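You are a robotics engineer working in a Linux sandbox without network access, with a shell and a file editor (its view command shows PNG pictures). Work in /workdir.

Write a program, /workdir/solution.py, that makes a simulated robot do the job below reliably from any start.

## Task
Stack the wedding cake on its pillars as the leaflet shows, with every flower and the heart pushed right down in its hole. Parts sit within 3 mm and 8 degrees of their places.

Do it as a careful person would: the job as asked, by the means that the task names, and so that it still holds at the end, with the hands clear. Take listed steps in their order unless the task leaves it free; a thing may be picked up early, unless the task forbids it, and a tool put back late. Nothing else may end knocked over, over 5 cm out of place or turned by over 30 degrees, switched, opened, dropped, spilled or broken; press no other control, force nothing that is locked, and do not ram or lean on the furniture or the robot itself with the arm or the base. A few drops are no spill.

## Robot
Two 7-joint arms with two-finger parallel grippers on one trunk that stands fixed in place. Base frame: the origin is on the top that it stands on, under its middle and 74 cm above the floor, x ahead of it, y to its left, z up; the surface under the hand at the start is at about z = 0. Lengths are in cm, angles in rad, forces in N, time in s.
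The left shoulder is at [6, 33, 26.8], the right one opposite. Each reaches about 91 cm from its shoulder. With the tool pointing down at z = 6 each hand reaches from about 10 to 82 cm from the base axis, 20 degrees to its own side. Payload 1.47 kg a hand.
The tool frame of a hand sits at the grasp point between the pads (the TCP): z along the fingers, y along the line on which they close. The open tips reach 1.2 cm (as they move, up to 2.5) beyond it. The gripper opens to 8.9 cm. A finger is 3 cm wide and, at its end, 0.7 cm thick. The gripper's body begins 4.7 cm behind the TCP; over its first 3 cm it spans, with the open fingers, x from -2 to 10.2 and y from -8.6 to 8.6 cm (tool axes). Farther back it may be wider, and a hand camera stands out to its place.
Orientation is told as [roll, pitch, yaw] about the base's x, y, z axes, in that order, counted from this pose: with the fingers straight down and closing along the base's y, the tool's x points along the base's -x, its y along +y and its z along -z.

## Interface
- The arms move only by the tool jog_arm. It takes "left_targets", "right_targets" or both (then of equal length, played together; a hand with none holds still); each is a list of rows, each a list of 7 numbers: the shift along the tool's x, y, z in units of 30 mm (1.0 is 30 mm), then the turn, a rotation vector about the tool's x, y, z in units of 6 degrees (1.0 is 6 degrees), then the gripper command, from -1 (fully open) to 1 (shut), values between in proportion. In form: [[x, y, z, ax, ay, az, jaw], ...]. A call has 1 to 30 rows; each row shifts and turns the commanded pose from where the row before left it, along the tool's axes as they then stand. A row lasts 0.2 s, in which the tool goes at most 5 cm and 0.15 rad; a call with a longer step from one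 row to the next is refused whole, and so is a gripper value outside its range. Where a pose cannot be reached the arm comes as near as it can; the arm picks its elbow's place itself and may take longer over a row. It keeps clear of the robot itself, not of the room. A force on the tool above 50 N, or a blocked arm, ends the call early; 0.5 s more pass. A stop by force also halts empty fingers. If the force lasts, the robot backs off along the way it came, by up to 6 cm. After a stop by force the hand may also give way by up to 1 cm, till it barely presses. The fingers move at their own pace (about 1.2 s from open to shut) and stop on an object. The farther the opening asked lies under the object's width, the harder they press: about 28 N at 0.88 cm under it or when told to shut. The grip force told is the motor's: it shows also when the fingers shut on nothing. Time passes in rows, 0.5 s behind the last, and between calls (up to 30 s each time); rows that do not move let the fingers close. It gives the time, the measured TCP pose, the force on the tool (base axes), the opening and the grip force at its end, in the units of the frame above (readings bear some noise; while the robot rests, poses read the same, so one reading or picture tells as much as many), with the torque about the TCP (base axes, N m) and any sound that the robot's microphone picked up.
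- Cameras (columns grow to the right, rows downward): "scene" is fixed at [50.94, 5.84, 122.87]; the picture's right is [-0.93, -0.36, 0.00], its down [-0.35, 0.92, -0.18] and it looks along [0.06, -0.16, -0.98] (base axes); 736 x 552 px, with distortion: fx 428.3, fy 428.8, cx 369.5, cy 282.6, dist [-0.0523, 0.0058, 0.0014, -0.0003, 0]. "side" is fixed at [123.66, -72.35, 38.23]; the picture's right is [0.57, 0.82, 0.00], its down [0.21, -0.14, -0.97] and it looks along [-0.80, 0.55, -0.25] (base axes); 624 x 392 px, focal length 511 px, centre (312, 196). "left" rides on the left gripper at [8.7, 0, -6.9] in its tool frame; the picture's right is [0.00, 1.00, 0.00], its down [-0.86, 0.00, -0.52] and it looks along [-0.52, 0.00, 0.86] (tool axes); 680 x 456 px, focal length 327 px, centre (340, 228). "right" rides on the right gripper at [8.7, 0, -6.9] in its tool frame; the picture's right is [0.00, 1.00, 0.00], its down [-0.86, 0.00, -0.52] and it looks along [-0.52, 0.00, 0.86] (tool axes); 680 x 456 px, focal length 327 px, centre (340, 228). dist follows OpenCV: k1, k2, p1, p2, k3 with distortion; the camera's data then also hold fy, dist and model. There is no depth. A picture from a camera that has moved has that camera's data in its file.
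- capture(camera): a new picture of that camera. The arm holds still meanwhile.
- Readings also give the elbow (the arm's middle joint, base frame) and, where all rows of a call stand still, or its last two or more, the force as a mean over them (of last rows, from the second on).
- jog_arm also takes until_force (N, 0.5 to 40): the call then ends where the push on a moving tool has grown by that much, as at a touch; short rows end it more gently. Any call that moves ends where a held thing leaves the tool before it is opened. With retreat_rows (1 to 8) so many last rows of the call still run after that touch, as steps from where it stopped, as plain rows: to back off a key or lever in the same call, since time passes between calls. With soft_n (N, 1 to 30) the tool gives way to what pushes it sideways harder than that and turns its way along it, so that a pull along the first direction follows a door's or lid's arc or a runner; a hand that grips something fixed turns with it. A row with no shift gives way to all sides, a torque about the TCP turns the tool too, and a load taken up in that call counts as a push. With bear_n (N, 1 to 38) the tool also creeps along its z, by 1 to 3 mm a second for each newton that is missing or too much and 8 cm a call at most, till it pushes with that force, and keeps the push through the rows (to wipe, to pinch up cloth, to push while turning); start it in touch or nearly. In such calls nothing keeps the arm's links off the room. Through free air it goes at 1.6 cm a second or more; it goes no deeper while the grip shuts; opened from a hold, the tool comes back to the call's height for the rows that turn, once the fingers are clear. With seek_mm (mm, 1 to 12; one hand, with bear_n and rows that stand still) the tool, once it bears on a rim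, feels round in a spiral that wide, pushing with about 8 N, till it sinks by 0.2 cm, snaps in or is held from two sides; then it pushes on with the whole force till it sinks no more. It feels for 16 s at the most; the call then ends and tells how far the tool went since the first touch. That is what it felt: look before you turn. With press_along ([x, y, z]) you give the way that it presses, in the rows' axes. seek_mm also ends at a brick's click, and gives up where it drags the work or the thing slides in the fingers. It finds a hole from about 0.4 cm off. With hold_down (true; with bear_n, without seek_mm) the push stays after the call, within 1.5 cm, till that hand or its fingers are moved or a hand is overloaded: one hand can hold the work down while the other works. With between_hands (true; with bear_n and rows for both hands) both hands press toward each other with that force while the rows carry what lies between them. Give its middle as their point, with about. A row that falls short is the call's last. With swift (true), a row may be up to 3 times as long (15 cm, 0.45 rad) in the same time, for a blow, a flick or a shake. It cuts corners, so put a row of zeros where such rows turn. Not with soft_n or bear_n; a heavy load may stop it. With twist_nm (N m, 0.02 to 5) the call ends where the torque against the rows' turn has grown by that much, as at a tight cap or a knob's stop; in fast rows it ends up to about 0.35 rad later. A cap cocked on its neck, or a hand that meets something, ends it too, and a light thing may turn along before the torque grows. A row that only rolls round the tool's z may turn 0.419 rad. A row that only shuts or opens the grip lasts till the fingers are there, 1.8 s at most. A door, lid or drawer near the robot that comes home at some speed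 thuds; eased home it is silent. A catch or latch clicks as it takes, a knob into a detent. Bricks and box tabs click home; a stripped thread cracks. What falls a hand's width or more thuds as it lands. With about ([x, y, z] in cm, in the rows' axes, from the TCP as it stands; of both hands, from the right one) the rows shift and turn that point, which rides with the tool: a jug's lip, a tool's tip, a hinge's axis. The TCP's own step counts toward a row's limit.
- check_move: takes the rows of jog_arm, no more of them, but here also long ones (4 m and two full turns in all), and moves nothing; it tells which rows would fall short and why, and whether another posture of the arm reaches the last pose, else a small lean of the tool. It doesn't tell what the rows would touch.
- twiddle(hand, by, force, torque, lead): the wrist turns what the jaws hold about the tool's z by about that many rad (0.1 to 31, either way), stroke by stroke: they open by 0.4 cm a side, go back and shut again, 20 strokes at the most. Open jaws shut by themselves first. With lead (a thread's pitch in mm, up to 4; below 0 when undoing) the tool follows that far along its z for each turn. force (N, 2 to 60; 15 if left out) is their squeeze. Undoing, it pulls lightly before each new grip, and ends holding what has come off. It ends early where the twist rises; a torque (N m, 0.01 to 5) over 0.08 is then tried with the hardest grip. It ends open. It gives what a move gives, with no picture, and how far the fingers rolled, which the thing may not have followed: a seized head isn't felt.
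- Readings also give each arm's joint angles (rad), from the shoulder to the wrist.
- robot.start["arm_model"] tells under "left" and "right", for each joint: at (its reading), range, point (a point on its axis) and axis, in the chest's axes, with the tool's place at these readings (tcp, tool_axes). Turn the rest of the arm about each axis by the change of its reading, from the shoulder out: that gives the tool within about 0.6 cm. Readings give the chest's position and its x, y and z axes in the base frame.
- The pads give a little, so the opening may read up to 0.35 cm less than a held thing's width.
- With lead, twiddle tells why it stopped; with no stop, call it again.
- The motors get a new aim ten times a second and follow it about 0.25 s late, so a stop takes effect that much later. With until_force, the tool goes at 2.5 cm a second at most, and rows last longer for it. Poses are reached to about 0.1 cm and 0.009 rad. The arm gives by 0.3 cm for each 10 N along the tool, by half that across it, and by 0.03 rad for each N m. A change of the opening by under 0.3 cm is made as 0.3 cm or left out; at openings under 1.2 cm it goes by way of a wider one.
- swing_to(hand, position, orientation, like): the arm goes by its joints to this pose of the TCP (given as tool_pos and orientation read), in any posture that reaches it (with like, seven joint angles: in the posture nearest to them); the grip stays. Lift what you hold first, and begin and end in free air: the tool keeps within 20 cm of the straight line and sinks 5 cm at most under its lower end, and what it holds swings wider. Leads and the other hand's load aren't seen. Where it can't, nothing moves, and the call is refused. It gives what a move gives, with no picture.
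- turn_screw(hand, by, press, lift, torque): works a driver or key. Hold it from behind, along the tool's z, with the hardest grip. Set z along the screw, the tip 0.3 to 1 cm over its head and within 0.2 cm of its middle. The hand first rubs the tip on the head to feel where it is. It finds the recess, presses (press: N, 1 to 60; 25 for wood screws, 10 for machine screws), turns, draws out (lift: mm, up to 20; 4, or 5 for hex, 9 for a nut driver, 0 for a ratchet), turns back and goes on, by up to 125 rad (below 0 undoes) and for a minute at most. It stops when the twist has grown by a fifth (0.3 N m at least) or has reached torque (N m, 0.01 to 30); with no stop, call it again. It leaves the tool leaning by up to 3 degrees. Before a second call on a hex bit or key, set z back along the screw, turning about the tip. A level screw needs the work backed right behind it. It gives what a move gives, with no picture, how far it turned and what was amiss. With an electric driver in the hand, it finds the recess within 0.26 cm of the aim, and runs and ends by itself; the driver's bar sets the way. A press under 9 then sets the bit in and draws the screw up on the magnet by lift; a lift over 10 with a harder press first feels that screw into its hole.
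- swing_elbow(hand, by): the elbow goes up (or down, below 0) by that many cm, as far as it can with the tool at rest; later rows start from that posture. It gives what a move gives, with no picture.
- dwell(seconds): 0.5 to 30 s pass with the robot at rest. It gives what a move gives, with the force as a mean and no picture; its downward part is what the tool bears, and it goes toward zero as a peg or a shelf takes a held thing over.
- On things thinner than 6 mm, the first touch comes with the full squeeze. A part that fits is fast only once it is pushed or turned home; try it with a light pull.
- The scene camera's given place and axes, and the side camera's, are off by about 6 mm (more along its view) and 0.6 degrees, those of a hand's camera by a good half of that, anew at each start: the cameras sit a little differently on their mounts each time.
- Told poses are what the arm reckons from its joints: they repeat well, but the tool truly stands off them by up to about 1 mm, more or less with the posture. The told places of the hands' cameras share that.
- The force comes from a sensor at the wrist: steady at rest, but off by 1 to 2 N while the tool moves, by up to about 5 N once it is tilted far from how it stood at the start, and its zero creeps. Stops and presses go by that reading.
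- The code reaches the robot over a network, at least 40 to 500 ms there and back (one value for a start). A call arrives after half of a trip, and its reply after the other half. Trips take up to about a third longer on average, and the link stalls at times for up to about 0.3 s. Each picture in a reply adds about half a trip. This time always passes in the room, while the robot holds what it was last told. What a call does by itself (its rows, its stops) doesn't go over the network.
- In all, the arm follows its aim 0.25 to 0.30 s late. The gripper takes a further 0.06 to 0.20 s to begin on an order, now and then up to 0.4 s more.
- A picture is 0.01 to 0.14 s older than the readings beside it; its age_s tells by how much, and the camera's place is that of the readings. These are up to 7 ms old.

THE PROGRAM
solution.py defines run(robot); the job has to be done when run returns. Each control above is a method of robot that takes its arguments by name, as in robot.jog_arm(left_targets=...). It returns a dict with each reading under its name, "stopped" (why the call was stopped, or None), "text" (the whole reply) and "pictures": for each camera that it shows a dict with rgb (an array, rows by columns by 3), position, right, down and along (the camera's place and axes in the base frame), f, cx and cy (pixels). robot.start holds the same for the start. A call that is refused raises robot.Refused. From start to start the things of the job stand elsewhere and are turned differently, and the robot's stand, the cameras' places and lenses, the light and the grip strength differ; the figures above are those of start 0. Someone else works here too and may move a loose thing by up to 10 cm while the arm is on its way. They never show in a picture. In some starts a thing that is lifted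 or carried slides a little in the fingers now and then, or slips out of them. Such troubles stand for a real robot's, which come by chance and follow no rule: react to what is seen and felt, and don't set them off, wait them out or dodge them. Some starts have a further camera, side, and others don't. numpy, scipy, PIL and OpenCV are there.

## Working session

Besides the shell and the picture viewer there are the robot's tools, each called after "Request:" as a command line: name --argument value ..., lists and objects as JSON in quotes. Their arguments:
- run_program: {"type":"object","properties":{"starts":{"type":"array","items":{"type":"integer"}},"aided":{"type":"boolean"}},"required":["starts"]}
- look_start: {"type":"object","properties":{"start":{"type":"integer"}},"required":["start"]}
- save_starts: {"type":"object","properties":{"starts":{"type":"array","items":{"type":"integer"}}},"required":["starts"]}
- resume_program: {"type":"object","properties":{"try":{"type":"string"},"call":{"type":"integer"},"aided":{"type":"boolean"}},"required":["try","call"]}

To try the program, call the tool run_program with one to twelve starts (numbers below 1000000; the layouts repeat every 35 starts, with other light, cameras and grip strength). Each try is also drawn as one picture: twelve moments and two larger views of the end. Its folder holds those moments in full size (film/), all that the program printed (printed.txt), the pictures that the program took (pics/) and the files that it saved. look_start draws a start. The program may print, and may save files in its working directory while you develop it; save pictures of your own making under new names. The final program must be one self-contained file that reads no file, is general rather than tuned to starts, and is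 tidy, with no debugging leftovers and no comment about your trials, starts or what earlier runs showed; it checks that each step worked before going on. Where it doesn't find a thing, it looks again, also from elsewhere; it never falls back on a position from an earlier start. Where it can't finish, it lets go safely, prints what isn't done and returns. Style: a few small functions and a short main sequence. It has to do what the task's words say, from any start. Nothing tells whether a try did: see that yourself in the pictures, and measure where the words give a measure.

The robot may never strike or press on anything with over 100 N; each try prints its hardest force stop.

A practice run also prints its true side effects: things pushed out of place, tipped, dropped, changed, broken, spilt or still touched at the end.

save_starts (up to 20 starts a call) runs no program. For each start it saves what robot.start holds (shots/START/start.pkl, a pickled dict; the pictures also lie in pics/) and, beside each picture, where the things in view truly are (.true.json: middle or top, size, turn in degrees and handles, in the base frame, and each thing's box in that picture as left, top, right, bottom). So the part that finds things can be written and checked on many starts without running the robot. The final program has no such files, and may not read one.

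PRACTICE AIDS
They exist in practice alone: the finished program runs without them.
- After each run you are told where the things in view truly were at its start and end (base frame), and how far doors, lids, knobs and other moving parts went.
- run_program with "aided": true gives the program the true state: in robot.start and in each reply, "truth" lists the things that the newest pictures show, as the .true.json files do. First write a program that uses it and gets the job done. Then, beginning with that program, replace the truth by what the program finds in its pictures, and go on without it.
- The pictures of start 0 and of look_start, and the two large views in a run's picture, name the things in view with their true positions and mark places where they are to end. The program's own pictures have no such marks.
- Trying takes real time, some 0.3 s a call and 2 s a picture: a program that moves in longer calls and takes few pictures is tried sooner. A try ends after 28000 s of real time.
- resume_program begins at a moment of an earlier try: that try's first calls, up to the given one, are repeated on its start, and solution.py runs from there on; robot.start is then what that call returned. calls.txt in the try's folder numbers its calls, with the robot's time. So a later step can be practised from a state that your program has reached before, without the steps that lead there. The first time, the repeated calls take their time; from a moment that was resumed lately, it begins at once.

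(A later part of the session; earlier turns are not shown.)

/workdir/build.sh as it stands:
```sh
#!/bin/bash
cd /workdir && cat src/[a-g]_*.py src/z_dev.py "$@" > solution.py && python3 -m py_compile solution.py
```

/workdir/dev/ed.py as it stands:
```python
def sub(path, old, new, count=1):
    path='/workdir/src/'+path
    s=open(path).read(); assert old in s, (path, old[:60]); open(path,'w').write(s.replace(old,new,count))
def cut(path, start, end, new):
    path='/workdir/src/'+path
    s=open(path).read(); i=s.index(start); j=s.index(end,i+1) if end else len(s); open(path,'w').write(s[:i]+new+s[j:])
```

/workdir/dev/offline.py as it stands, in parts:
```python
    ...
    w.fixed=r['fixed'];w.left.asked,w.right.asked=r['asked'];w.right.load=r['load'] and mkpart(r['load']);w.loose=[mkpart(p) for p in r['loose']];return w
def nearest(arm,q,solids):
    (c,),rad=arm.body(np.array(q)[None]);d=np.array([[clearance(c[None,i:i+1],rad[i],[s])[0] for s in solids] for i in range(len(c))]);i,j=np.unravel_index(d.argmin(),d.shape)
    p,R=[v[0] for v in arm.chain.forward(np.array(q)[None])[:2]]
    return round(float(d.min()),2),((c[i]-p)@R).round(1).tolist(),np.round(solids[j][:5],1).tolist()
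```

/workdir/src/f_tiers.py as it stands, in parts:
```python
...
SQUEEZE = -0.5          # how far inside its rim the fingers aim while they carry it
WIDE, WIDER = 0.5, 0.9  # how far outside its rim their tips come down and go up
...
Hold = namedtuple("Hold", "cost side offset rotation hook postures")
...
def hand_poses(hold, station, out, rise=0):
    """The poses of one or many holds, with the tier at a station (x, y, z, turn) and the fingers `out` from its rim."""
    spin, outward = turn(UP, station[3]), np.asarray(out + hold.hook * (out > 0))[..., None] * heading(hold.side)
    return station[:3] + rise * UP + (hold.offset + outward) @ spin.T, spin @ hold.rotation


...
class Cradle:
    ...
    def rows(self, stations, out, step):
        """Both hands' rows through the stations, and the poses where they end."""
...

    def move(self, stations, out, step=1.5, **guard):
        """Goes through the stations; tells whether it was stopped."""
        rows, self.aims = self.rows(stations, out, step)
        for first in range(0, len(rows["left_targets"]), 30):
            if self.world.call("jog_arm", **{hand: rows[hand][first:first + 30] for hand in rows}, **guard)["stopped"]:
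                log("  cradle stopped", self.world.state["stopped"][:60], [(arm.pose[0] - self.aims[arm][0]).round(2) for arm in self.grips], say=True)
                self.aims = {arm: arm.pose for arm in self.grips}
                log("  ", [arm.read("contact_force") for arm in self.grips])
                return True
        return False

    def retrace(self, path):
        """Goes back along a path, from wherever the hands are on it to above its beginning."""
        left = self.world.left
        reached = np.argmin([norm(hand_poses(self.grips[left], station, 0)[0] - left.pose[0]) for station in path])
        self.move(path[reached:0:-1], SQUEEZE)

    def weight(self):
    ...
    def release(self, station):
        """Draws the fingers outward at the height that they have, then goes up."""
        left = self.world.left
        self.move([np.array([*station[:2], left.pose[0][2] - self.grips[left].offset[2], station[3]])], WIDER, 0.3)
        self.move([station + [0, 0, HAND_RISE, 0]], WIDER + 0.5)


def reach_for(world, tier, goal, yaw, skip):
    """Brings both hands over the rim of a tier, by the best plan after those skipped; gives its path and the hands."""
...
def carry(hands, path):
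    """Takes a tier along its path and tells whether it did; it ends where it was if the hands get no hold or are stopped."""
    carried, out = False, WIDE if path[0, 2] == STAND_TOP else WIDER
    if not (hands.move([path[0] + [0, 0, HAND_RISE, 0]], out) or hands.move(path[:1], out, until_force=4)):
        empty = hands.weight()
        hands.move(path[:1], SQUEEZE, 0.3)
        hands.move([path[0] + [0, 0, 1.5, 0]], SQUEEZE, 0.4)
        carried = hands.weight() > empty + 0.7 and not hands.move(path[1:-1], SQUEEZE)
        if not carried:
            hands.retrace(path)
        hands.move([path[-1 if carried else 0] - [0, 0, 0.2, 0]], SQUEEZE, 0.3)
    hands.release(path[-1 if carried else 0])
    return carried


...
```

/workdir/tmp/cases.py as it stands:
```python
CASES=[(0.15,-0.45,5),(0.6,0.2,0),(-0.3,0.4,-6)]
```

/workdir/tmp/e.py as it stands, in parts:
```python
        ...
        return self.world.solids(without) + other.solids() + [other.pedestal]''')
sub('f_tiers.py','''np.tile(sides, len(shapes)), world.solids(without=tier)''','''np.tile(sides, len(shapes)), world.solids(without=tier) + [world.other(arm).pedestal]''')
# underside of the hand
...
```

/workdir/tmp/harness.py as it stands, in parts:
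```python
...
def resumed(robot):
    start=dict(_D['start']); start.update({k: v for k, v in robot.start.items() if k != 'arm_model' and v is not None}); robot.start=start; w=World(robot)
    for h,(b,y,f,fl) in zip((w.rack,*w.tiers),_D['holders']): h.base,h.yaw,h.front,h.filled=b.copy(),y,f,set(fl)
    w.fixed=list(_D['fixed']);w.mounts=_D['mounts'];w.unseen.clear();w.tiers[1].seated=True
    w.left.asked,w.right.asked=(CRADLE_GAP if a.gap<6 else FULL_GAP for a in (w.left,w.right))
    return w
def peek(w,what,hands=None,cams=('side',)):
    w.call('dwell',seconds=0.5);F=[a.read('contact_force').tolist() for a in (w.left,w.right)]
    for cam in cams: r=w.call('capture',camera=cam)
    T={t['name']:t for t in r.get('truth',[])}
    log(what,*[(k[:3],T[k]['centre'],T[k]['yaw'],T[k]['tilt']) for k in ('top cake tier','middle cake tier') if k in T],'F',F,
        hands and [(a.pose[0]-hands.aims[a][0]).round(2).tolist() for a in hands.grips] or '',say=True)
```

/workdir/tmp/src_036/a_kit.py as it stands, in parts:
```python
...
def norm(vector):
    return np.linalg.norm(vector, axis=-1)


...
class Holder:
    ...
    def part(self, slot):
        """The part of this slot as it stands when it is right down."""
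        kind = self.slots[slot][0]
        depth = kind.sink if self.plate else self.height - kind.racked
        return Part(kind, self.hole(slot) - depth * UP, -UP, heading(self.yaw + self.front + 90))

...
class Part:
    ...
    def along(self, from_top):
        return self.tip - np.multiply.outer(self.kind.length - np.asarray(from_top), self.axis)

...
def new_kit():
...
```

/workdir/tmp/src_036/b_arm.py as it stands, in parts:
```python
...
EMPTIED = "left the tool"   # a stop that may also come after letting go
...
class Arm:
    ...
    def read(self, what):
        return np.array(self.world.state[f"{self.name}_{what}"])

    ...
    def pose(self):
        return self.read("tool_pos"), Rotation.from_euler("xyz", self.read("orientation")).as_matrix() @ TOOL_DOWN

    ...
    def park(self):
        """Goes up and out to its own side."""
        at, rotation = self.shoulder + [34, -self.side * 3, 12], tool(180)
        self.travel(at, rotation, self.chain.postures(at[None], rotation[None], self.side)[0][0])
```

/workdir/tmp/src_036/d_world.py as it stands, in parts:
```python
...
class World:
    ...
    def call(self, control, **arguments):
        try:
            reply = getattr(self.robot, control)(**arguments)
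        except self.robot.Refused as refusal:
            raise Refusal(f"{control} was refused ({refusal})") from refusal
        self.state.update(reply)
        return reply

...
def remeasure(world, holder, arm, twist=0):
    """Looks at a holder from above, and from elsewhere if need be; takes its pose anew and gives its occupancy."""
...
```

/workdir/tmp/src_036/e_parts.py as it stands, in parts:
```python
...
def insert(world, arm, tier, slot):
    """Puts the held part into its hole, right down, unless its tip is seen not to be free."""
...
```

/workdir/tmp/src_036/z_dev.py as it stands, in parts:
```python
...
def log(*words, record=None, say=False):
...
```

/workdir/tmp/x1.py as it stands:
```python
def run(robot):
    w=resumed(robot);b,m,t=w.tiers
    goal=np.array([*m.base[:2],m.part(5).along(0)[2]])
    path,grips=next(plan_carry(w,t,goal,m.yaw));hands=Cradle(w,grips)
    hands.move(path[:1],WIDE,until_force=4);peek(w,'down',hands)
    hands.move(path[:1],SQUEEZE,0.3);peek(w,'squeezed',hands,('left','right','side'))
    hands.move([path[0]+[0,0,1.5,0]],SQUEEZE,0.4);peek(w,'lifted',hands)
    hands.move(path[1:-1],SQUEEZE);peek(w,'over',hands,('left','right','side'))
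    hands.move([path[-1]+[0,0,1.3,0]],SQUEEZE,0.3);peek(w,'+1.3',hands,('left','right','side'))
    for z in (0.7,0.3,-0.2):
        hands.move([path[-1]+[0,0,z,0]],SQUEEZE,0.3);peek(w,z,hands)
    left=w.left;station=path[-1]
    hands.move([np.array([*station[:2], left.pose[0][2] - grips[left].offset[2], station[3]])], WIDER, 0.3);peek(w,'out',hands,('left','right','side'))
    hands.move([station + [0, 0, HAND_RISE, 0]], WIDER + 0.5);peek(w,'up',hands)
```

```bash
cd /workdir && grep -h "carry top" runs/027*/log.txt | cut -c1-160 | head -14; cat > tmp/x4.py <<'E'
_cradles=cradles;WANT={}
def cradles(tier,first):
    h=_cradles(tier,first);tilt,lean=np.degrees(np.arcsin(h.rotation[:,2,:2])).T;t0,l0=WANT[first]
    ok=(abs(tilt-t0)<1.6)&(abs(lean-l0)<3)
    return Hold(*(c[ok] for c in h))
def run(robot):
    w=resumed(robot);b,m,t=w.tiers
    goal=np.array([*m.base[:2],m.part(5).along(0)[2]])
    for l,r in CASES:
        WANT[-10],WANT[170]=l,r
        try: path,hands=reach_for(w,t,goal,t.yaw,0)
        except Trouble as x: log(l,r,x,say=True);continue
        log('CASE',l,r,t.base.round(2),round(t.yaw,1),say=True)
        hands.move(path[:1],WIDE,until_force=4);hands.move(path[:1],SQUEEZE,0.3)
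        hands.move([path[0]+[0,0,1.5,0]],SQUEEZE,0.4);peek(w,' lifted')
        hands.move(path[1:-1],SQUEEZE);peek(w,' over')
        hands.move(path[-2:0:-1],SQUEEZE);hands.move([path[0]+[0,0,1.5,0]],SQUEEZE);peek(w,' back')
        hands.move([path[0]-[0,0,.2,0]],SQUEEZE,0.3);hands.release(path[0])
        w.right.park();remeasure(w,t,w.left)
    log(t.base.round(2),round(t.yaw,1),say=True)
E
echo 'CASES=[((-20,0),(20,0)),((-20,0),(14,0)),((-16,0),(14,0)),((-25,0),(20,0)),((-25,0),(14,0))]' > tmp/cases.py
./build.sh tmp/harness.py tmp/x4.py tmp/cases.py; python3 - <<'E'
exec(open('/workdir/dev/offline.py').read())
h=_cradles(new_kit()[1][2],0);print(np.unique(np.degrees(np.arcsin(h.rotation[:,2,:2])).round(),axis=0).tolist())
E
```

```text
[258|p65|455s|33m] carry top tier [25.93 27.47  4.  ] spin -27.0 [(50.0, 1.8, [-24.0, 12.0], 1.0, 6.8), (230.0, 0.5, [14.0, 0.0], 0.23, 6.4)]
[292|p76|548s|36m] carry top tier [26.1  27.57  4.  ] spin 2.0 [(45.0, 0.3, [-20.0, 0.0], 0.38, 8.0), (225.0, 0.5, [20.0, 0.0], 0.38, 6.7)]
[308|p74|604s|40m] carry top tier [27.43 26.35  4.  ] spin 0.0 [(50.0, 0.7, [-20.0, 0.0], 0.38, 8.1), (230.0, 1.1, [14.0, -12.0], 0.58, 6.4)]
[260|p65|440s|32m] carry top tier [24.02 28.74  4.  ] spin 90.0 [(50.0, 0.9, [-20.0, 0.0], 0.38, 6.4), (230.0, 1.2, [20.0, -12.0], 0.81, 8.3)]
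[268|p65|423s|31m] carry top tier [24.84 27.61  4.  ] spin 2.0 [(50.0, 0.7, [-20.0, 0.0], 0.38, 6.9), (230.0, 1.5, [-16.0, 12.0], 0.66, 12.0)]
[267|p65|453s|32m] carry top tier [24.81 27.01  4.  ] spin -1.0 [(50.0, 0.6, [-20.0, 0.0], 0.38, 6.7), (230.0, 0.6, [14.0, 0.0], 0.23, 7.8)]
[269|p65|412s|30m] carry top tier [23.02 23.03  4.  ] spin -2.0 [(50.0, 0.7, [-25.0, 0.0], 0.5, 6.2), (230.0, 2.0, [-16.0, 12.0], 0.66, 12.7)]
[260|p65|393s|29m] carry top tier [20.61 23.61  4.  ] spin -9.0 [(60.0, 3.1, [-24.0, -12.0], 1.0, 5.7), (240.0, 2.8, [-16.0, 12.0], 0.66, 13.2)]
[[-25.0, 0.0], [-24.0, -12.0], [-24.0, 12.0], [-20.0, -12.0], [-20.0, 0.0], [-20.0, 12.0], [-16.0, -12.0], [-16.0, 0.0], [-16.0, 12.0], [14.0, -12.0], [14.0, 0.0], [14.0, 12.0], [20.0, -12.0], [20.0, 0.0], [20.0, 12.0], [25.0, -12.0], [25.0, 12.0], [26.0, 0.0]]
```

Request:
resume_program --try "037_start342458" --call 265 --aided true

```text
start 342458: the program ran to its end; ended at 803 s after 162 calls; force stops 0; side effects: none; picture: runs/043_start342458/film.png
truly, at the start (base frame, cm): bottom cake tier middle [43.6, -10.9, 4.4], turned 135.0 degrees; large sugar rose middle [65.9, -40.2, 3.6], turned 135.0 degrees; large sugar rose middle [61.7, -35.9, 3.6], turned 135.0 degrees; large sugar rose middle [57.4, -31.7, 3.6], turned 135.0 degrees; long cake pillar middle [61.9, -44.1, 7.4], turned 135.0 degrees; long cake pillar middle [57.7, -39.9, 7.4], turned 135.0 degrees; long cake pillar middle [53.5, -35.6, 7.4], turned 135.0 degrees; middle cake tier middle [19.2, 2.6, 7.0], turned 136.0 degrees; small sugar rose middle [69.9, -36.2, 3.4], turned 135.0 degrees; small sugar rose middle [65.6, -32.0, 3.4], turned 135.0 degrees; small sugar rose middle [61.4, -27.7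, 3.4], turned 135.0 degrees; short cake pillar middle [57.1, -23.5, 6.6], turned 135.0 degrees; short cake pillar middle [53.2, -27.4, 6.6], turned 135.0 degrees; short cake pillar middle [49.2, -31.4, 6.6], turned 135.0 degrees; top cake tier middle [21.2, 22.8, 6.7], turned 136.0 degrees; yellow sugar daisy middle [79.5, -23.7, 2.0], turned 136.0 degrees
truly, at the end (base frame, cm): bottom cake tier middle [43.6, -10.9, 4.4], turned 135.0 degrees; large sugar rose middle [48.8, -5.5, 8.7], turned 137.0 degrees; large sugar rose middle [36.4, -8.9, 8.7], turned 135.0 degrees; large sugar rose middle [45.6, -18.1, 8.7], turned 135.0 degrees; long cake pillar middle [42.0, -5.1, 7.8], turned 136.0 degrees; long cake pillar middle [49.4, -12.4, 7.8], turned 136.0 degrees; long cake pillar middle [39.3, -15.1, 7.8], turned 137.0 degrees; middle cake tier middle [43.5, -10.9, 17.3], turned 135.0 degrees; small sugar rose middle [47.2, -7.1, 21.0], turned 135.0 degrees; small sugar rose middle [38.6, -9.5, 21.0], turned 136.0 degrees; small sugar rose middle [44.9, -15.9, 21.0], turned 137.0 degrees; short cake pillar middle [42.4, -6.7, 20.5], turned 150.0 degrees; short cake pillar middle [47.6, -11.9, 20.5], turned 150.0 degrees; short cake pillar middle [40.5, -13.8, 20.5], turned 149.0 degrees; top cake tier middle [21.2, 22.3, 6.7], turned 141.0 degrees; yellow sugar daisy middle [79.5, -23.7, 2.0], turned 136.0 degrees
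 135.0, 0) F [[4.9, 5.8, -1.2], [-4.0, -6.1, -0.9]] 
[12|p2|475s|2m]  over ('top', [43.3, -10.8, 33.5], 138.0, 2) ('mid', [43.5, -10.9, 17.3], 135.0, 0) F [[5.9, 3.7, -1.2], [-4.7, -3.7, -0.8]] 
[17|p3|490s|3m]  back ('top', [21.1, 22.6, 8.2], 137.0, 1) ('mid', [43.5, -10.9, 17.3], 135.0, 0) F [[4.7, 5.1, -0.9], [-3.6, -5.2, -0.6]] 
[30|p4|515s|5m] CREEP [15. 17. 18.]
[35|p4|522s|6m] CASE (-20, 0) (14, 0) [21.17 22.54  4.  ] 17.2
[40|p5|530s|6m]  lifted ('top', [21.1, 22.4, 8.1], 138.0, 2) ('mid', [43.5, -10.9, 17.3], 135.0, 0) F [[5.3, 5.1, -1.1], [-4.0, -5.4, -1.2]] 
[44|p6|545s|7m]  over ('top', [43.5, -10.8, 33.6], 138.0, 0) ('mid', [43.5, -10.9, 17.3], 135.0, 0) F [[3.4, 2.2, -0.9], [-1.9, -2.3, -0.7]] 
[49|p7|559s|9m]  back ('top', [21.1, 22.4, 8.2], 138.0, 2) ('mid', [43.5, -10.9, 17.3], 135.0, 0) F [[4.6, 4.2, -0.9], [-3.6, -4.2, -0.8]] 
[60|p8|579s|10m]   other order
[66|p8|598s|11m] CASE (-16, 0) (14, 0) [21.15 22.46  4.  ] 18.0
[71|p9|606s|11m]  lifted ('top', [21.0, 22.4, 8.0], 138.0, 1) ('mid', [43.5, -10.9, 17.3], 135.0, 0) F [[5.3, 5.0, -0.9], [-4.1, -5.0, -0.9]] 
[75|p10|620s|13m]  over ('top', [43.5, -10.8, 33.4], 138.0, 0) ('mid', [43.5, -10.9, 17.3], 135.0, 0) F [[5.7, 3.6, -1.1], [-4.7, -3.6, -0.7]] 
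[80|p11|635s|14m]  back ('top', [21.0, 22.4, 8.1], 138.0, 2) ('mid', [43.5, -10.9, 17.3], 135.0, 0) F [[5.3, 5.0, -0.8], [-4.2, -5.0, -0.7]] 
[94|p12|662s|16m] CREEP [14. 17. 18.]
[99|p12|674s|16m] CASE (-25, 0) (20, 0) [21.12 22.42  4.  ] 18.8
[104|p13|683s|17m]  lifted ('top', [21.0, 22.4, 8.1], 139.0, 1) ('mid', [43.5, -10.9, 17.3], 135.0, 0) F [[6.0, 6.5, -0.9], [-4.5, -6.5, -0.8]] 
[108|p14|697s|18m]  over ('top', [43.6, -10.7, 33.5], 139.0, 2) ('mid', [43.5, -10.9, 17.3], 135.0, 0) F [[7.6, 4.6, -0.8], [-6.2, -4.7, -1.0]] 
[113|p15|712s|20m]  back ('top', [21.1, 22.3, 8.2], 139.0, 2) ('mid', [43.5, -10.9, 17.3], 135.0, 0) F [[5.4, 4.7, -0.6], [-4.0, -5.3, -0.6]] 
[126|p16|738s|21m] CREEP [15. 17. 18.]
[131|p16|749s|22m] CASE (-25, 0) (14, 0) [21.21 22.24  4.  ] 21.2
[136|p17|758s|22m]  lifted ('top', [21.1, 22.2, 8.1], 141.0, 2) ('mid', [43.5, -10.9, 17.3], 135.0, 0) F [[5.4, 4.0, -0.9], [-4.0, -4.2, -0.9]] 
[140|p18|772s|24m]  over ('top', [43.8, -10.8, 33.6], 141.0, 2) ('mid', [43.5, -10.9, 17.3], 135.0, 0) F [[7.9, 5.9, -1.2], [-6.6, -5.8, -0.7]] 
[145|p19|787s|25m]  back ('top', [21.1, 22.1, 8.2], 141.0, 2) ('mid', [43.5, -10.9, 17.3], 135.0, 0) F [[4.3, 2.9, -1.0], [-2.8, -3.3, -0.7]] 
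[153|p20|802s|26m] [21.19 22.16  4.  ] 21.4
```

```bash
cd /workdir; grep -v "forces\|check" $(ls -d runs/*_start342458 | tail -1)/log.txt | sed "s/('mid'[^)]*)//" | cut -c1-210
```

```text
[2|p0|452s|0m] carry top tier [21.2  22.66  4.  ] spin 0.0 [(40.0, 2.3, [-20.0, 0.0], 0.38, 4.6), (220.0, 0.6, [20.0, 0.0], 0.38, 6.9)]
[3|p0|452s|0m] CASE (-20, 0) (20, 0) [21.2  22.66  4.  ] 16.5
[8|p1|461s|1m]  lifted ('top', [21.1, 22.6, 8.1], 137.0, 1)  F [[4.9, 5.8, -1.2], [-4.0, -6.1, -0.9]] 
[12|p2|475s|2m]  over ('top', [43.3, -10.8, 33.5], 138.0, 2)  F [[5.9, 3.7, -1.2], [-4.7, -3.7, -0.8]] 
[17|p3|490s|3m]  back ('top', [21.1, 22.6, 8.2], 137.0, 1)  F [[4.7, 5.1, -0.9], [-3.6, -5.2, -0.6]] 
[28|p4|512s|5m] REFUSED swing_to  (it found no way there; nothing moved) [14.5 16.9 18.2] [ 1.4   0.06  0.06  2.17 -0.25  0.75  0.93]
[29|p4|513s|5m] REFUSED swing_to  (it found no way there; nothing moved) [14.5 16.9 18.2] [ 1.4   0.06  0.06  2.17 -0.25  0.75  0.93]
[30|p4|515s|5m] REFUSED swing_to  (it found no way there; nothing moved) [14.5 16.9 18.2] [ 1.4   0.06  0.06  2.17 -0.25  0.75  0.93]
[30|p4|515s|5m] CREEP [15. 17. 18.]
[34|p4|522s|6m] carry top tier [21.17 22.54  4.  ] spin 0.0 [(40.0, 2.4, [-20.0, 0.0], 0.38, 4.6), (220.0, 0.7, [14.0, 0.0], 0.23, 7.0)]
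[35|p4|522s|6m] CASE (-20, 0) (14, 0) [21.17 22.54  4.  ] 17.2
[40|p5|530s|6m]  lifted ('top', [21.1, 22.4, 8.1], 138.0, 2)  F [[5.3, 5.1, -1.1], [-4.0, -5.4, -1.2]] 
[44|p6|545s|7m]  over ('top', [43.5, -10.8, 33.6], 138.0, 0)  F [[3.4, 2.2, -0.9], [-1.9, -2.3, -0.7]] 
[49|p7|559s|9m]  back ('top', [21.1, 22.4, 8.2], 138.0, 2)  F [[4.6, 4.2, -0.9], [-3.6, -4.2, -0.8]] 
[60|p8|579s|10m]   other order
[65|p8|598s|11m] carry top tier [21.15 22.46  4.  ] spin 0.0 [(35.0, 3.5, [-16.0, 0.0], 0.28, 4.0), (220.0, 0.7, [14.0, 0.0], 0.23, 7.0)]
[66|p8|598s|11m] CASE (-16, 0) (14, 0) [21.15 22.46  4.  ] 18.0
[71|p9|606s|11m]  lifted ('top', [21.0, 22.4, 8.0], 138.0, 1)  F [[5.3, 5.0, -0.9], [-4.1, -5.0, -0.9]] 
[75|p10|620s|13m]  over ('top', [43.5, -10.8, 33.4], 138.0, 0)  F [[5.7, 3.6, -1.1], [-4.7, -3.6, -0.7]] 
[80|p11|635s|14m]  back ('top', [21.0, 22.4, 8.1], 138.0, 2)  F [[5.3, 5.0, -0.8], [-4.2, -5.0, -0.7]] 
[92|p12|658s|15m] REFUSED swing_to  (it found no way there; nothing moved) [14.3 16.7 18. ] [ 1.36  0.02  0.11  2.24 -0.41  0.66  1.07]
[93|p12|661s|16m] REFUSED swing_to  (it found no way there; nothing moved) [14.3 16.7 18. ] [ 1.36  0.02  0.11  2.24 -0.41  0.66  1.07]
[94|p12|662s|16m] REFUSED swing_to  (it found no way there; nothing moved) [14.3 16.7 18. ] [ 1.36  0.02  0.11  2.24 -0.41  0.66  1.07]
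[94|p12|662s|16m] CREEP [14. 17. 18.]
[98|p12|674s|16m] carry top tier [21.12 22.42  4.  ] spin 0.0 [(40.0, 0.8, [-25.0, 0.0], 0.5, 6.2), (220.0, 0.6, [20.0, 0.0], 0.38, 6.9)]
[99|p12|674s|16m] CASE (-25, 0) (20, 0) [21.12 22.42  4.  ] 18.8
[104|p13|683s|17m]  lifted ('top', [21.0, 22.4, 8.1], 139.0, 1)  F [[6.0, 6.5, -0.9], [-4.5, -6.5, -0.8]] 
[108|p14|697s|18m]  over ('top', [43.6, -10.7, 33.5], 139.0, 2)  F [[7.6, 4.6, -0.8], [-6.2, -4.7, -1.0]] 
[113|p15|712s|20m]  back ('top', [21.1, 22.3, 8.2], 139.0, 2)  F [[5.4, 4.7, -0.6], [-4.0, -5.3, -0.6]] 
[124|p16|734s|21m] REFUSED swing_to  (it found no way there; nothing moved) [14.5 16.7 18.2] [ 1.39  0.05  0.06  2.18 -0.25  0.75  0.93]
[125|p16|736s|21m] REFUSED swing_to  (it found no way there; nothing moved) [14.5 16.7 18.2] [ 1.39  0.05  0.06  2.18 -0.25  0.75  0.93]
[126|p16|738s|21m] REFUSED swing_to  (it found no way there; nothing moved) [14.5 16.7 18.2] [ 1.39  0.05  0.06  2.18 -0.25  0.75  0.93]
[126|p16|738s|21m] CREEP [15. 17. 18.]
[130|p16|749s|22m] carry top tier [21.21 22.24  4.  ] spin 0.0 [(40.0, 0.8, [-25.0, 0.0], 0.5, 6.3), (220.0, 0.7, [14.0, 0.0], 0.23, 7.1)]
[131|p16|749s|22m] CASE (-25, 0) (14, 0) [21.21 22.24  4.  ] 21.2
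[136|p17|758s|22m]  lifted ('top', [21.1, 22.2, 8.1], 141.0, 2)  F [[5.4, 4.0, -0.9], [-4.0, -4.2, -0.9]] 
[140|p18|772s|24m]  over ('top', [43.8, -10.8, 33.6], 141.0, 2)  F [[7.9, 5.9, -1.2], [-6.6, -5.8, -0.7]] 
[145|p19|787s|25m]  back ('top', [21.1, 22.1, 8.2], 141.0, 2)  F [[4.3, 2.9, -1.0], [-2.8, -3.3, -0.7]] 
[153|p20|802s|26m] [21.19 22.16  4.  ] 21.4
```

```bash
cd /workdir && python3 - <<'E'
import sys
sys.path.insert(0,'dev')
from ed import sub
s=open('src/f_tiers.py').read()
if 'def nearest' not in s:
    sub('f_tiers.py','''    def move(self, stations, out, step=1.5, **guard):
        """Goes through the stations; tells whether it was stopped."""
''','''    def nearest(self, stations):
        left = self.world.left
        return np.argmin([norm(hand_poses(self.grips[left], station, 0)[0] - left.pose[0]) for station in stations])

    def move(self, stations, out, step=1.5, **guard):
        """Goes through the stations, also after a finger has left the rim; tells whether it met something."""
''')
    sub('f_tiers.py','''            if self.world.call("jog_arm", **{hand: rows[hand][first:first + 30] for hand in rows}, **guard)["stopped"]:
''','''            stopped = self.world.call("jog_arm", **{hand: rows[hand][first:first + 30] for hand in rows}, **guard)["stopped"]
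            if stopped:
''')
    sub('f_tiers.py','''                return True
        return False

    def retrace(self, path):
        """Goes back along a path, from wherever the hands are on it to above its beginning."""
        left = self.world.left
        reached = np.argmin([norm(hand_poses(self.grips[left], station, 0)[0] - left.pose[0]) for station in path])
        self.move(path[reached:0:-1], SQUEEZE)
''','''                ahead = stations[min(self.nearest(stations) + 1, len(stations) - 1):]
                return EMPTIED not in stopped or self.move(ahead, out, step, **guard)
        return False
''')
    sub('f_tiers.py','''            hands.retrace(path)
''','''            hands.move(path[hands.nearest(path):0:-1], SQUEEZE)
''')
E
diff tmp/src_036/f_tiers.py src/f_tiers.py; ./build.sh tmp/harness.py tmp/x1.py
```

```text
117a118,121
>     def nearest(self, stations):
>         left = self.world.left
>         return np.argmin([norm(hand_poses(self.grips[left], station, 0)[0] - left.pose[0]) for station in stations])
> 
119c123
<         """Goes through the stations; tells whether it was stopped."""
---
>         """Goes through the stations, also after a finger has left the rim; tells whether it met something."""
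122c126,127
<             if self.world.call("jog_arm", **{hand: rows[hand][first:first + 30] for hand in rows}, **guard)["stopped"]:
---
>             stopped = self.world.call("jog_arm", **{hand: rows[hand][first:first + 30] for hand in rows}, **guard)["stopped"]
>             if stopped:
126c131,132
<                 return True
---
>                 ahead = stations[min(self.nearest(stations) + 1, len(stations) - 1):]
>                 return EMPTIED not in stopped or self.move(ahead, out, step, **guard)
129,134d134
<     def retrace(self, path):
<         """Goes back along a path, from wherever the hands are on it to above its beginning."""
<         left = self.world.left
<         reached = np.argmin([norm(hand_poses(self.grips[left], station, 0)[0] - left.pose[0]) for station in path])
<         self.move(path[reached:0:-1], SQUEEZE)
< 
147c147
< def reach_for(world, tier, below, skip):
---
> def reach_for(world, tier, goal, yaw, skip):
149d148
<     goal = np.array([*below.base[:2], below.part(len(below.slots) - 1).along(0)[2]])
152c151
<     for path, grips in islice(plan_carry(world, tier, goal, below.yaw), skip, 6):
---
>     for path, grips in islice(plan_carry(world, tier, goal, yaw), skip, 6):
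169,170c168,169
<     carried = False
<     if not hands.move(path[:1], WIDE, until_force=4):
---
>     carried, out = False, WIDE if path[0, 2] == STAND_TOP else WIDER
>     if not (hands.move([path[0] + [0, 0, HAND_RISE, 0]], out) or hands.move(path[:1], out, until_force=4)):
176c175
<             hands.retrace(path)
---
>             hands.move(path[hands.nearest(path):0:-1], SQUEEZE)
193c192,193
<         path, hands = reach_for(world, tier, below, attempt // 2)
---
>         goal = np.array([*below.base[:2], below.part(len(below.slots) - 1).along(0)[2]])
>         path, hands = reach_for(world, tier, goal, below.yaw, attempt // 2)
199,200c199,200
<         tier.seated = norm(tier.base - path[-1, :3]) < 0.3 and abs(wrap(tier.yaw - below.yaw, 120)) < 3.5
<         log("  placed", moved, (tier.base - path[-1, :3]).round(2), round(wrap(tier.yaw - below.yaw, 120), 1), say=not tier.seated)
---
>         tier.seated = norm(tier.base - goal) < 0.3 and abs(wrap(tier.yaw - below.yaw, 120)) < 3.5
>         log("  placed", moved, (tier.base - goal).round(2), round(wrap(tier.yaw - below.yaw, 120), 1), say=not tier.seated)
204a205,206
>         elif norm(tier.base - goal) < 1.6:
>             tier.base = (tier.base + goal) / 2    # with pegs on the pillars' rims it leans, so its top is farthest off
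```

Request:
resume_program --try "037_start342458" --call 265 --aided true

```text
start 342458: the program ran to its end; ended at 503 s after 39 calls; force stops 0; side effects: none; picture: runs/044_start342458/film.png
truly, at the start (base frame, cm): bottom cake tier middle [43.6, -10.9, 4.4], turned 135.0 degrees; large sugar rose middle [65.9, -40.2, 3.6], turned 135.0 degrees; large sugar rose middle [61.7, -35.9, 3.6], turned 135.0 degrees; large sugar rose middle [57.4, -31.7, 3.6], turned 135.0 degrees; long cake pillar middle [61.9, -44.1, 7.4], turned 135.0 degrees; long cake pillar middle [57.7, -39.9, 7.4], turned 135.0 degrees; long cake pillar middle [53.5, -35.6, 7.4], turned 135.0 degrees; middle cake tier middle [19.2, 2.6, 7.0], turned 136.0 degrees; small sugar rose middle [69.9, -36.2, 3.4], turned 135.0 degrees; small sugar rose middle [65.6, -32.0, 3.4], turned 135.0 degrees; small sugar rose middle [61.4, -27.7, 3.4], turned 135.0 degrees; short cake pillar middle [57.1, -23.5, 6.6], turned 135.0 degrees; short cake pillar middle [53.2, -27.4, 6.6], turned 135.0 degrees; short cake pillar middle [49.2, -31.4, 6.6], turned 135.0 degrees; top cake tier middle [21.2, 22.8, 6.7], turned 136.0 degrees; yellow sugar daisy middle [79.5, -23.7, 2.0], turned 136.0 degrees
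truly, at the end (base frame, cm): bottom cake tier middle [43.6, -10.9, 4.4], turned 135.0 degrees; large sugar rose middle [48.8, -5.5, 8.7], turned 137.0 degrees; large sugar rose middle [36.3, -8.9, 8.7], turned 135.0 degrees; large sugar rose middle [45.6, -18.1, 8.7], turned 135.0 degrees; long cake pillar middle [42.0, -5.1, 7.8], turned 135.0 degrees; long cake pillar middle [49.4, -12.4, 7.8], turned 135.0 degrees; long cake pillar middle [39.3, -15.1, 7.7], turned 136.0 degrees; middle cake tier middle [43.5, -10.9, 17.3], turned 135.0 degrees; small sugar rose middle [47.2, -7.2, 21.0], turned 136.0 degrees; small sugar rose middle [38.5, -9.6, 21.0], turned 136.0 degrees; small sugar rose middle [44.9, -15.9, 21.0], turned 137.0 degrees; short cake pillar middle [42.4, -6.7, 20.4], turned 150.0 degrees; short cake pillar middle [47.6, -11.9, 20.4], turned 150.0 degrees; short cake pillar middle [40.5, -13.9, 20.4], turned 149.0 degrees; top cake tier middle [43.5, -10.9, 28.9], turned 136.0 degrees; yellow sugar daisy middle [79.5, -23.7, 2.0], turned 136.0 degrees
[3|p1|461s|1m] down ('top', [21.2, 22.8, 6.7], 136.0, 0) ('mid', [43.5, -10.9, 17.3], 135.0, 0) F [[0.9, 0.4, -0.3], [0.1, -0.6, 0.4]] [[0.01, 0.04, 0.06], [0.05, 0.05, -0.03]]
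[8|p4|464s|1m] squeezed ('top', [21.2, 22.6, 6.7], 137.0, 0) ('mid', [43.5, -10.9, 17.3], 135.0, 0) F [[5.4, 6.1, -0.4], [-3.4, -6.1, 1.4]] [[0.25, 0.19, 0.09], [-0.16, -0.22, -0.13]]
[11|p5|467s|1m] lifted ('top', [21.1, 22.6, 8.1], 137.0, 1) ('mid', [43.5, -10.9, 17.3], 135.0, 0) F [[4.6, 5.5, -1.3], [-3.3, -5.5, -0.7]] [[0.23, 0.2, 0.1], [-0.2, -0.22, -0.22]]
[17|p8|482s|3m] over ('top', [43.7, -11.1, 33.3], 139.0, 3) ('mid', [43.5, -10.9, 17.3], 135.0, 0) F [[5.2, 5.2, -1.1], [-3.9, -5.0, -0.7]] [[0.3, 0.23, -0.23], [-0.1, -0.31, -0.35]]
[22|p11|486s|3m] +1.3 ('top', [43.6, -11.1, 29.9], 139.0, 3) ('mid', [43.5, -10.9, 17.3], 135.0, 0) F [[5.5, 5.2, -0.9], [-3.8, -4.8, -0.6]] [[0.26, 0.23, -0.11], [-0.11, -0.31, -0.51]]
[25|p12|490s|4m] 0.7 ('top', [43.7, -11.1, 29.6], 138.0, 3) ('mid', [43.5, -10.9, 17.3], 135.0, 0) F [[5.0, 4.3, -0.4], [-2.6, -2.9, 1.3]] [[0.26, 0.17, -0.13], [0.01, -0.27, -0.29]]
[28|p13|492s|4m] 0.3 ('top', [43.6, -11.1, 29.5], 137.0, 3) ('mid', [43.5, -10.9, 17.3], 135.0, 0) F [[3.9, 3.0, -0.9], [-1.9, -2.3, 1.1]] [[0.08, 0.03, -0.15], [-0.01, -0.2, -0.33]]
[31|p14|495s|5m] -0.2 ('top', [43.5, -11.1, 29.1], 136.0, 4) ('mid', [43.5, -10.9, 17.3], 135.0, 0) F [[3.3, 2.2, -0.5], [-1.1, -1.0, 0.0]] [[0.02, -0.04, -0.1], [-0.02, -0.16, -0.33]]
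[36|p17|498s|6m] out ('top', [43.5, -10.9, 28.9], 136.0, 0) ('mid', [43.5, -10.9, 17.3], 135.0, 0) F [[1.0, 0.2, -0.3], [0.3, -0.5, 0.1]] [[-0.11, -0.14, -0.13], [0.06, -0.15, -0.29]]
[39|p18|502s|6m] up ('top', [43.5, -10.9, 28.9], 136.0, 0) ('mid', [43.5, -10.9, 17.3], 135.0, 0) F [[0.9, 0.4, -0.5], [0.2, -0.5, 0.1]] [[-0.04, -0.19, -0.15], [0.12, -0.1, -0.34]]
```

```bash
cd /workdir && ./build.sh && sed -n 1,100p dev/mock.py | cut -c1-220
```

```text
# kinematic stand-in for the robot: checks planning only
exec(open('/workdir/dev/offline.py').read())
import os;os.chdir('/workdir')
class Fake:
    class Refused(Exception): pass
    def __init__(s,i):
        s.start=geo.load(i);s.ch={n:Chain(s.start,n) for n in('left','right')};s.q={n:np.array(s.start[n+'_joint angles']) for n in s.ch}
        s.gap={n:8.87 for n in s.ch};s.block=0;s.t=0;s.cpu=time.process_time();s.notes=[];s.w=0
        for c in s.ch.values():
            c.low[3]=0.05;c.low[6],c.high[6]=-3,3;c.high[0]=3
    def pose(s,n): return [v[0] for v in s.ch[n].forward(s.q[n][None])[:2]]
    def reply(s,dt,stopped=None):
        now=time.process_time();s.t+=dt+.3+now-s.cpu;s.cpu=now;r=dict(stopped=stopped,t=s.t)
        for n in s.ch:
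            p,R=s.pose(n);r.update({n+'_tool_pos':p,n+'_orientation':Rotation.from_matrix(R@TOOL_DOWN).as_euler('xyz'),n+'_joint angles':s.q[n],n+'_finger_gap':s.gap[n],n+'_finger_force':0,n+'_contact_force':np.array([0,
        return r
    def swing_to(s,hand,position,orientation,like):
        R=Rotation.from_euler('xyz',orientation).as_matrix()@TOOL_DOWN
        q,ok=s.ch[hand].inverse(np.array([position]),R[None],np.array([like]),10)
        if not ok[0]: raise s.Refused('no ik')
        if 'W' in globals() and W.robot is s:
            arm=getattr(W,hand);oth=W.other(arm);(c,),rad=oth.body(s.q[oth.name][None]);raw=[solid(a,a[2]-r,a[2]+r,r) for a,r in zip(c,rad) if r>.75]
            room=clearance(*arm.body(np.linspace(s.q[hand],q[0],12)),raw);s.least=min(getattr(s,'least',99),room[1:].min())
            if room[1:].min()<3: s.notes.append(f'{s.t:.0f}s {hand} near {room.min():.1f}')
        d=np.abs(q[0]-s.q[hand]).max();s.q[hand]=q[0];return s.reply(1+d*1.1)
    def jog_arm(s,left_targets=None,right_targets=None,**g):
        dt=.5
        for n,rows in(('left',left_targets),('right',right_targets)):
            if not rows: continue
            p,R=s.pose(n);dt=.5
            for r in rows:
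                p=p+R@np.array(r[:3])*3;R=R@Rotation.from_rotvec(np.array(r[3:6])*6,degrees=True).as_matrix()
                q,ok=s.ch[n].inverse(p[None],R[None],s.q[n][None],6);s.q[n]=q[0];dt+=max(.2,norm(np.array(r[:3]))*3/2.5*('until_force' in g))
                if not ok[0]: s.notes.append(f'short {n} {p.round()}')
                want=(1-r[6])*8.87/2
                if n=='right' and want>s.block+.3 and s.gap[n]<=s.block+.01: s.block=0
                new=max(want,s.block*(n=='right'));dt+=abs(new-s.gap[n])*.14+.4*(abs(new-s.gap[n])>.1);s.gap[n]=new
        return s.reply(dt)
    def dwell(s,seconds): return s.reply(seconds+.5)
    def check_move(s,**k): return dict(text="every row is in reach")
    def capture(s,camera):
        p,R=s.pose(camera);A=R@turn(Y,-CAMERA_SLANT)
        return dict(s.reply(.2),pictures={camera:dict(rgb=np.zeros((456,680,3),np.uint8)[:],f=327,cx=340,cy=228,position=p+R@CAMERA_AT,right=A[:,1],down=-A[:,0],along=A[:,2])})
def layout(i):
    T={t['name']:t for t in geo.truth(i)};return [(np.array(T[n]['centre'][:2]),T[n]['yaw']) for n in('bottom cake tier','middle cake tier','top cake tier')]
LEAF=[solid(np.array([37,-34])+u*np.array([21,-32])+v*np.array([-.836,-.548])*16,0,v*26+3,4.5) for u in np.linspace(0,1,9) for v in np.linspace(.15,.95,4)]
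def mock(i,strays=(),main=None):
    """strays: (slot, x, y, pose) with pose 'up','inv' or a direction in degrees"""
    G=globals();r=Fake(i);L=layout(i);off={10:(-3.6,-3.5),16:(-3.6,-3.5),18:(-3.6,-3.5),29:(-3.6,-3.5),31:(-3.6,-3.5),21:(-7.1,0)}.get(i,(0,0))
    true=[]
    for slot,x,y,how in strays:
        k=RACK_SLOTS[slot][0]
        a=-UP if how=='up' else UP if how=='inv' else (heading(how)*np.cos(.38)-UP*np.sin(.38) if k in FLOWERS else heading(how))
        hz=k.length-k.head if how=='up' else k.head if how=='inv' else k.width/2 if k is not HEART else .45
        true.append(Part(k,np.array([x,y,hz])+a*(k.length-k.head),a,UP if k is HEART else X))
    def locate_holders(w):
        look_down(w.right,56,-20);look_down(w.left,29,14);G['W']=w
        w.rack.base=np.array([65.05+off[0],-28.28+off[1],0]);w.rack.yaw=135
        for t,(c,y),z in zip(w.tiers,L,(0,4,4)): t.base=np.array([*c,z]);t.yaw=y%120
        return []
    def map_leaflet(w):
        x,y,_=w.right.shoulder;[look_down(w.right,x+a,y+b,58) for a,b in((48,-12),(41,-4),(33,3))];w.fixed+=LEAF
    def occupancy(h,v): return set(h.filled)-({s[0] for s in strays} if not h.plate else set()),({s[0] for s in strays} if not h.plate else set(range(len(h.slots))))-(set(h.filled) if h.plate else set())
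    def spot_loose(w,views):
        if len(views)>1:
            while true: w.loose.append(true.pop())
    def heads(a,b,kind,known=()): return [p.head for p in G['W'].loose if p.kind is kind]
    def flower_at(head,kind,views):
        p=min(G['W'].loose,key=lambda p:norm(p.head-head));a=p.axis
        if abs(a[2])<.6 and kind in FLOWERS:
            a=heading(bearing(a))*np.cos(.38)-UP*np.sin(.38);return Part(kind,np.array([*p.head[:2],kind.width/2])+a*(kind.length-kind.head),a,X)
        return Part(kind,p.tip.copy(),a,p.face)
    real_pick=G.setdefault('REAL_PICK',G['pick'])
    def pick(w,arm,part,solids):
        f=arm.fingers
        def fingers(g):
            if g<grip_place(part)[1]: r.block=grip_place(part)[1]
            f(g)
        arm.fingers=fingers
        try: real_pick(w,arm,part,solids)
        finally: del arm.fingers
    Cradle.weight=lambda s:(s.world.call('dwell',seconds=.5),4*getattr(s,'n',0),setattr(s,'n',1))[1]
    View.has=lambda s,p:p.kind is not HEART or p.tip[2]<20;View.coloured=lambda s,p:1.;View.line_up=lambda s,h,r:True
    real_press=G.setdefault('REAL_PRESS',G['press'])
    real_push=G.setdefault('REAL_PUSH',G['push_in'])
    lines=[]
    def log(*w,record=None,say=False): lines.append(f'{r.t:.0f}s '+' '.join(map(str,w)))
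    G.update(holes_show=lambda *a:True,locate_holders=locate_holders,map_leaflet=map_leaflet,occupancy=occupancy,refine=lambda *a:None,locate=lambda *a:True,spot_loose=spot_loose,heads=heads,flower_at=flower_at,
             refit=lambda p,v,r:p,pick=pick,log=log,dump=lambda w:None,press=lambda *a:real_press(*a) or True,push_in=lambda arm,*a:min(real_push(arm,*a),arm.load.kind.sink))
    World.call=_plain_call
    t=time.process_time()
    try: (main or run)(r)
    except Exception as e:
        import traceback;lines.append('CRASH '+traceback.format_exc()[-600:])
    return lines,r,time.process_time()-t
if __name__=='__main__':
    for i in map(int,sys.argv[1:]):
        lines,r,t=mock(i)
        print(i,f'sim {r.t:.0f} cpu {t:.0f} least {r.least:.1f}',r.notes[:3],[l for l in lines if any(k in l for k in('RETRY','TROUBLE','CRASH','unusable'))],flush=True)
    if len(sys.argv)==2: print('\n'.join(l[:170] for l in lines))
```

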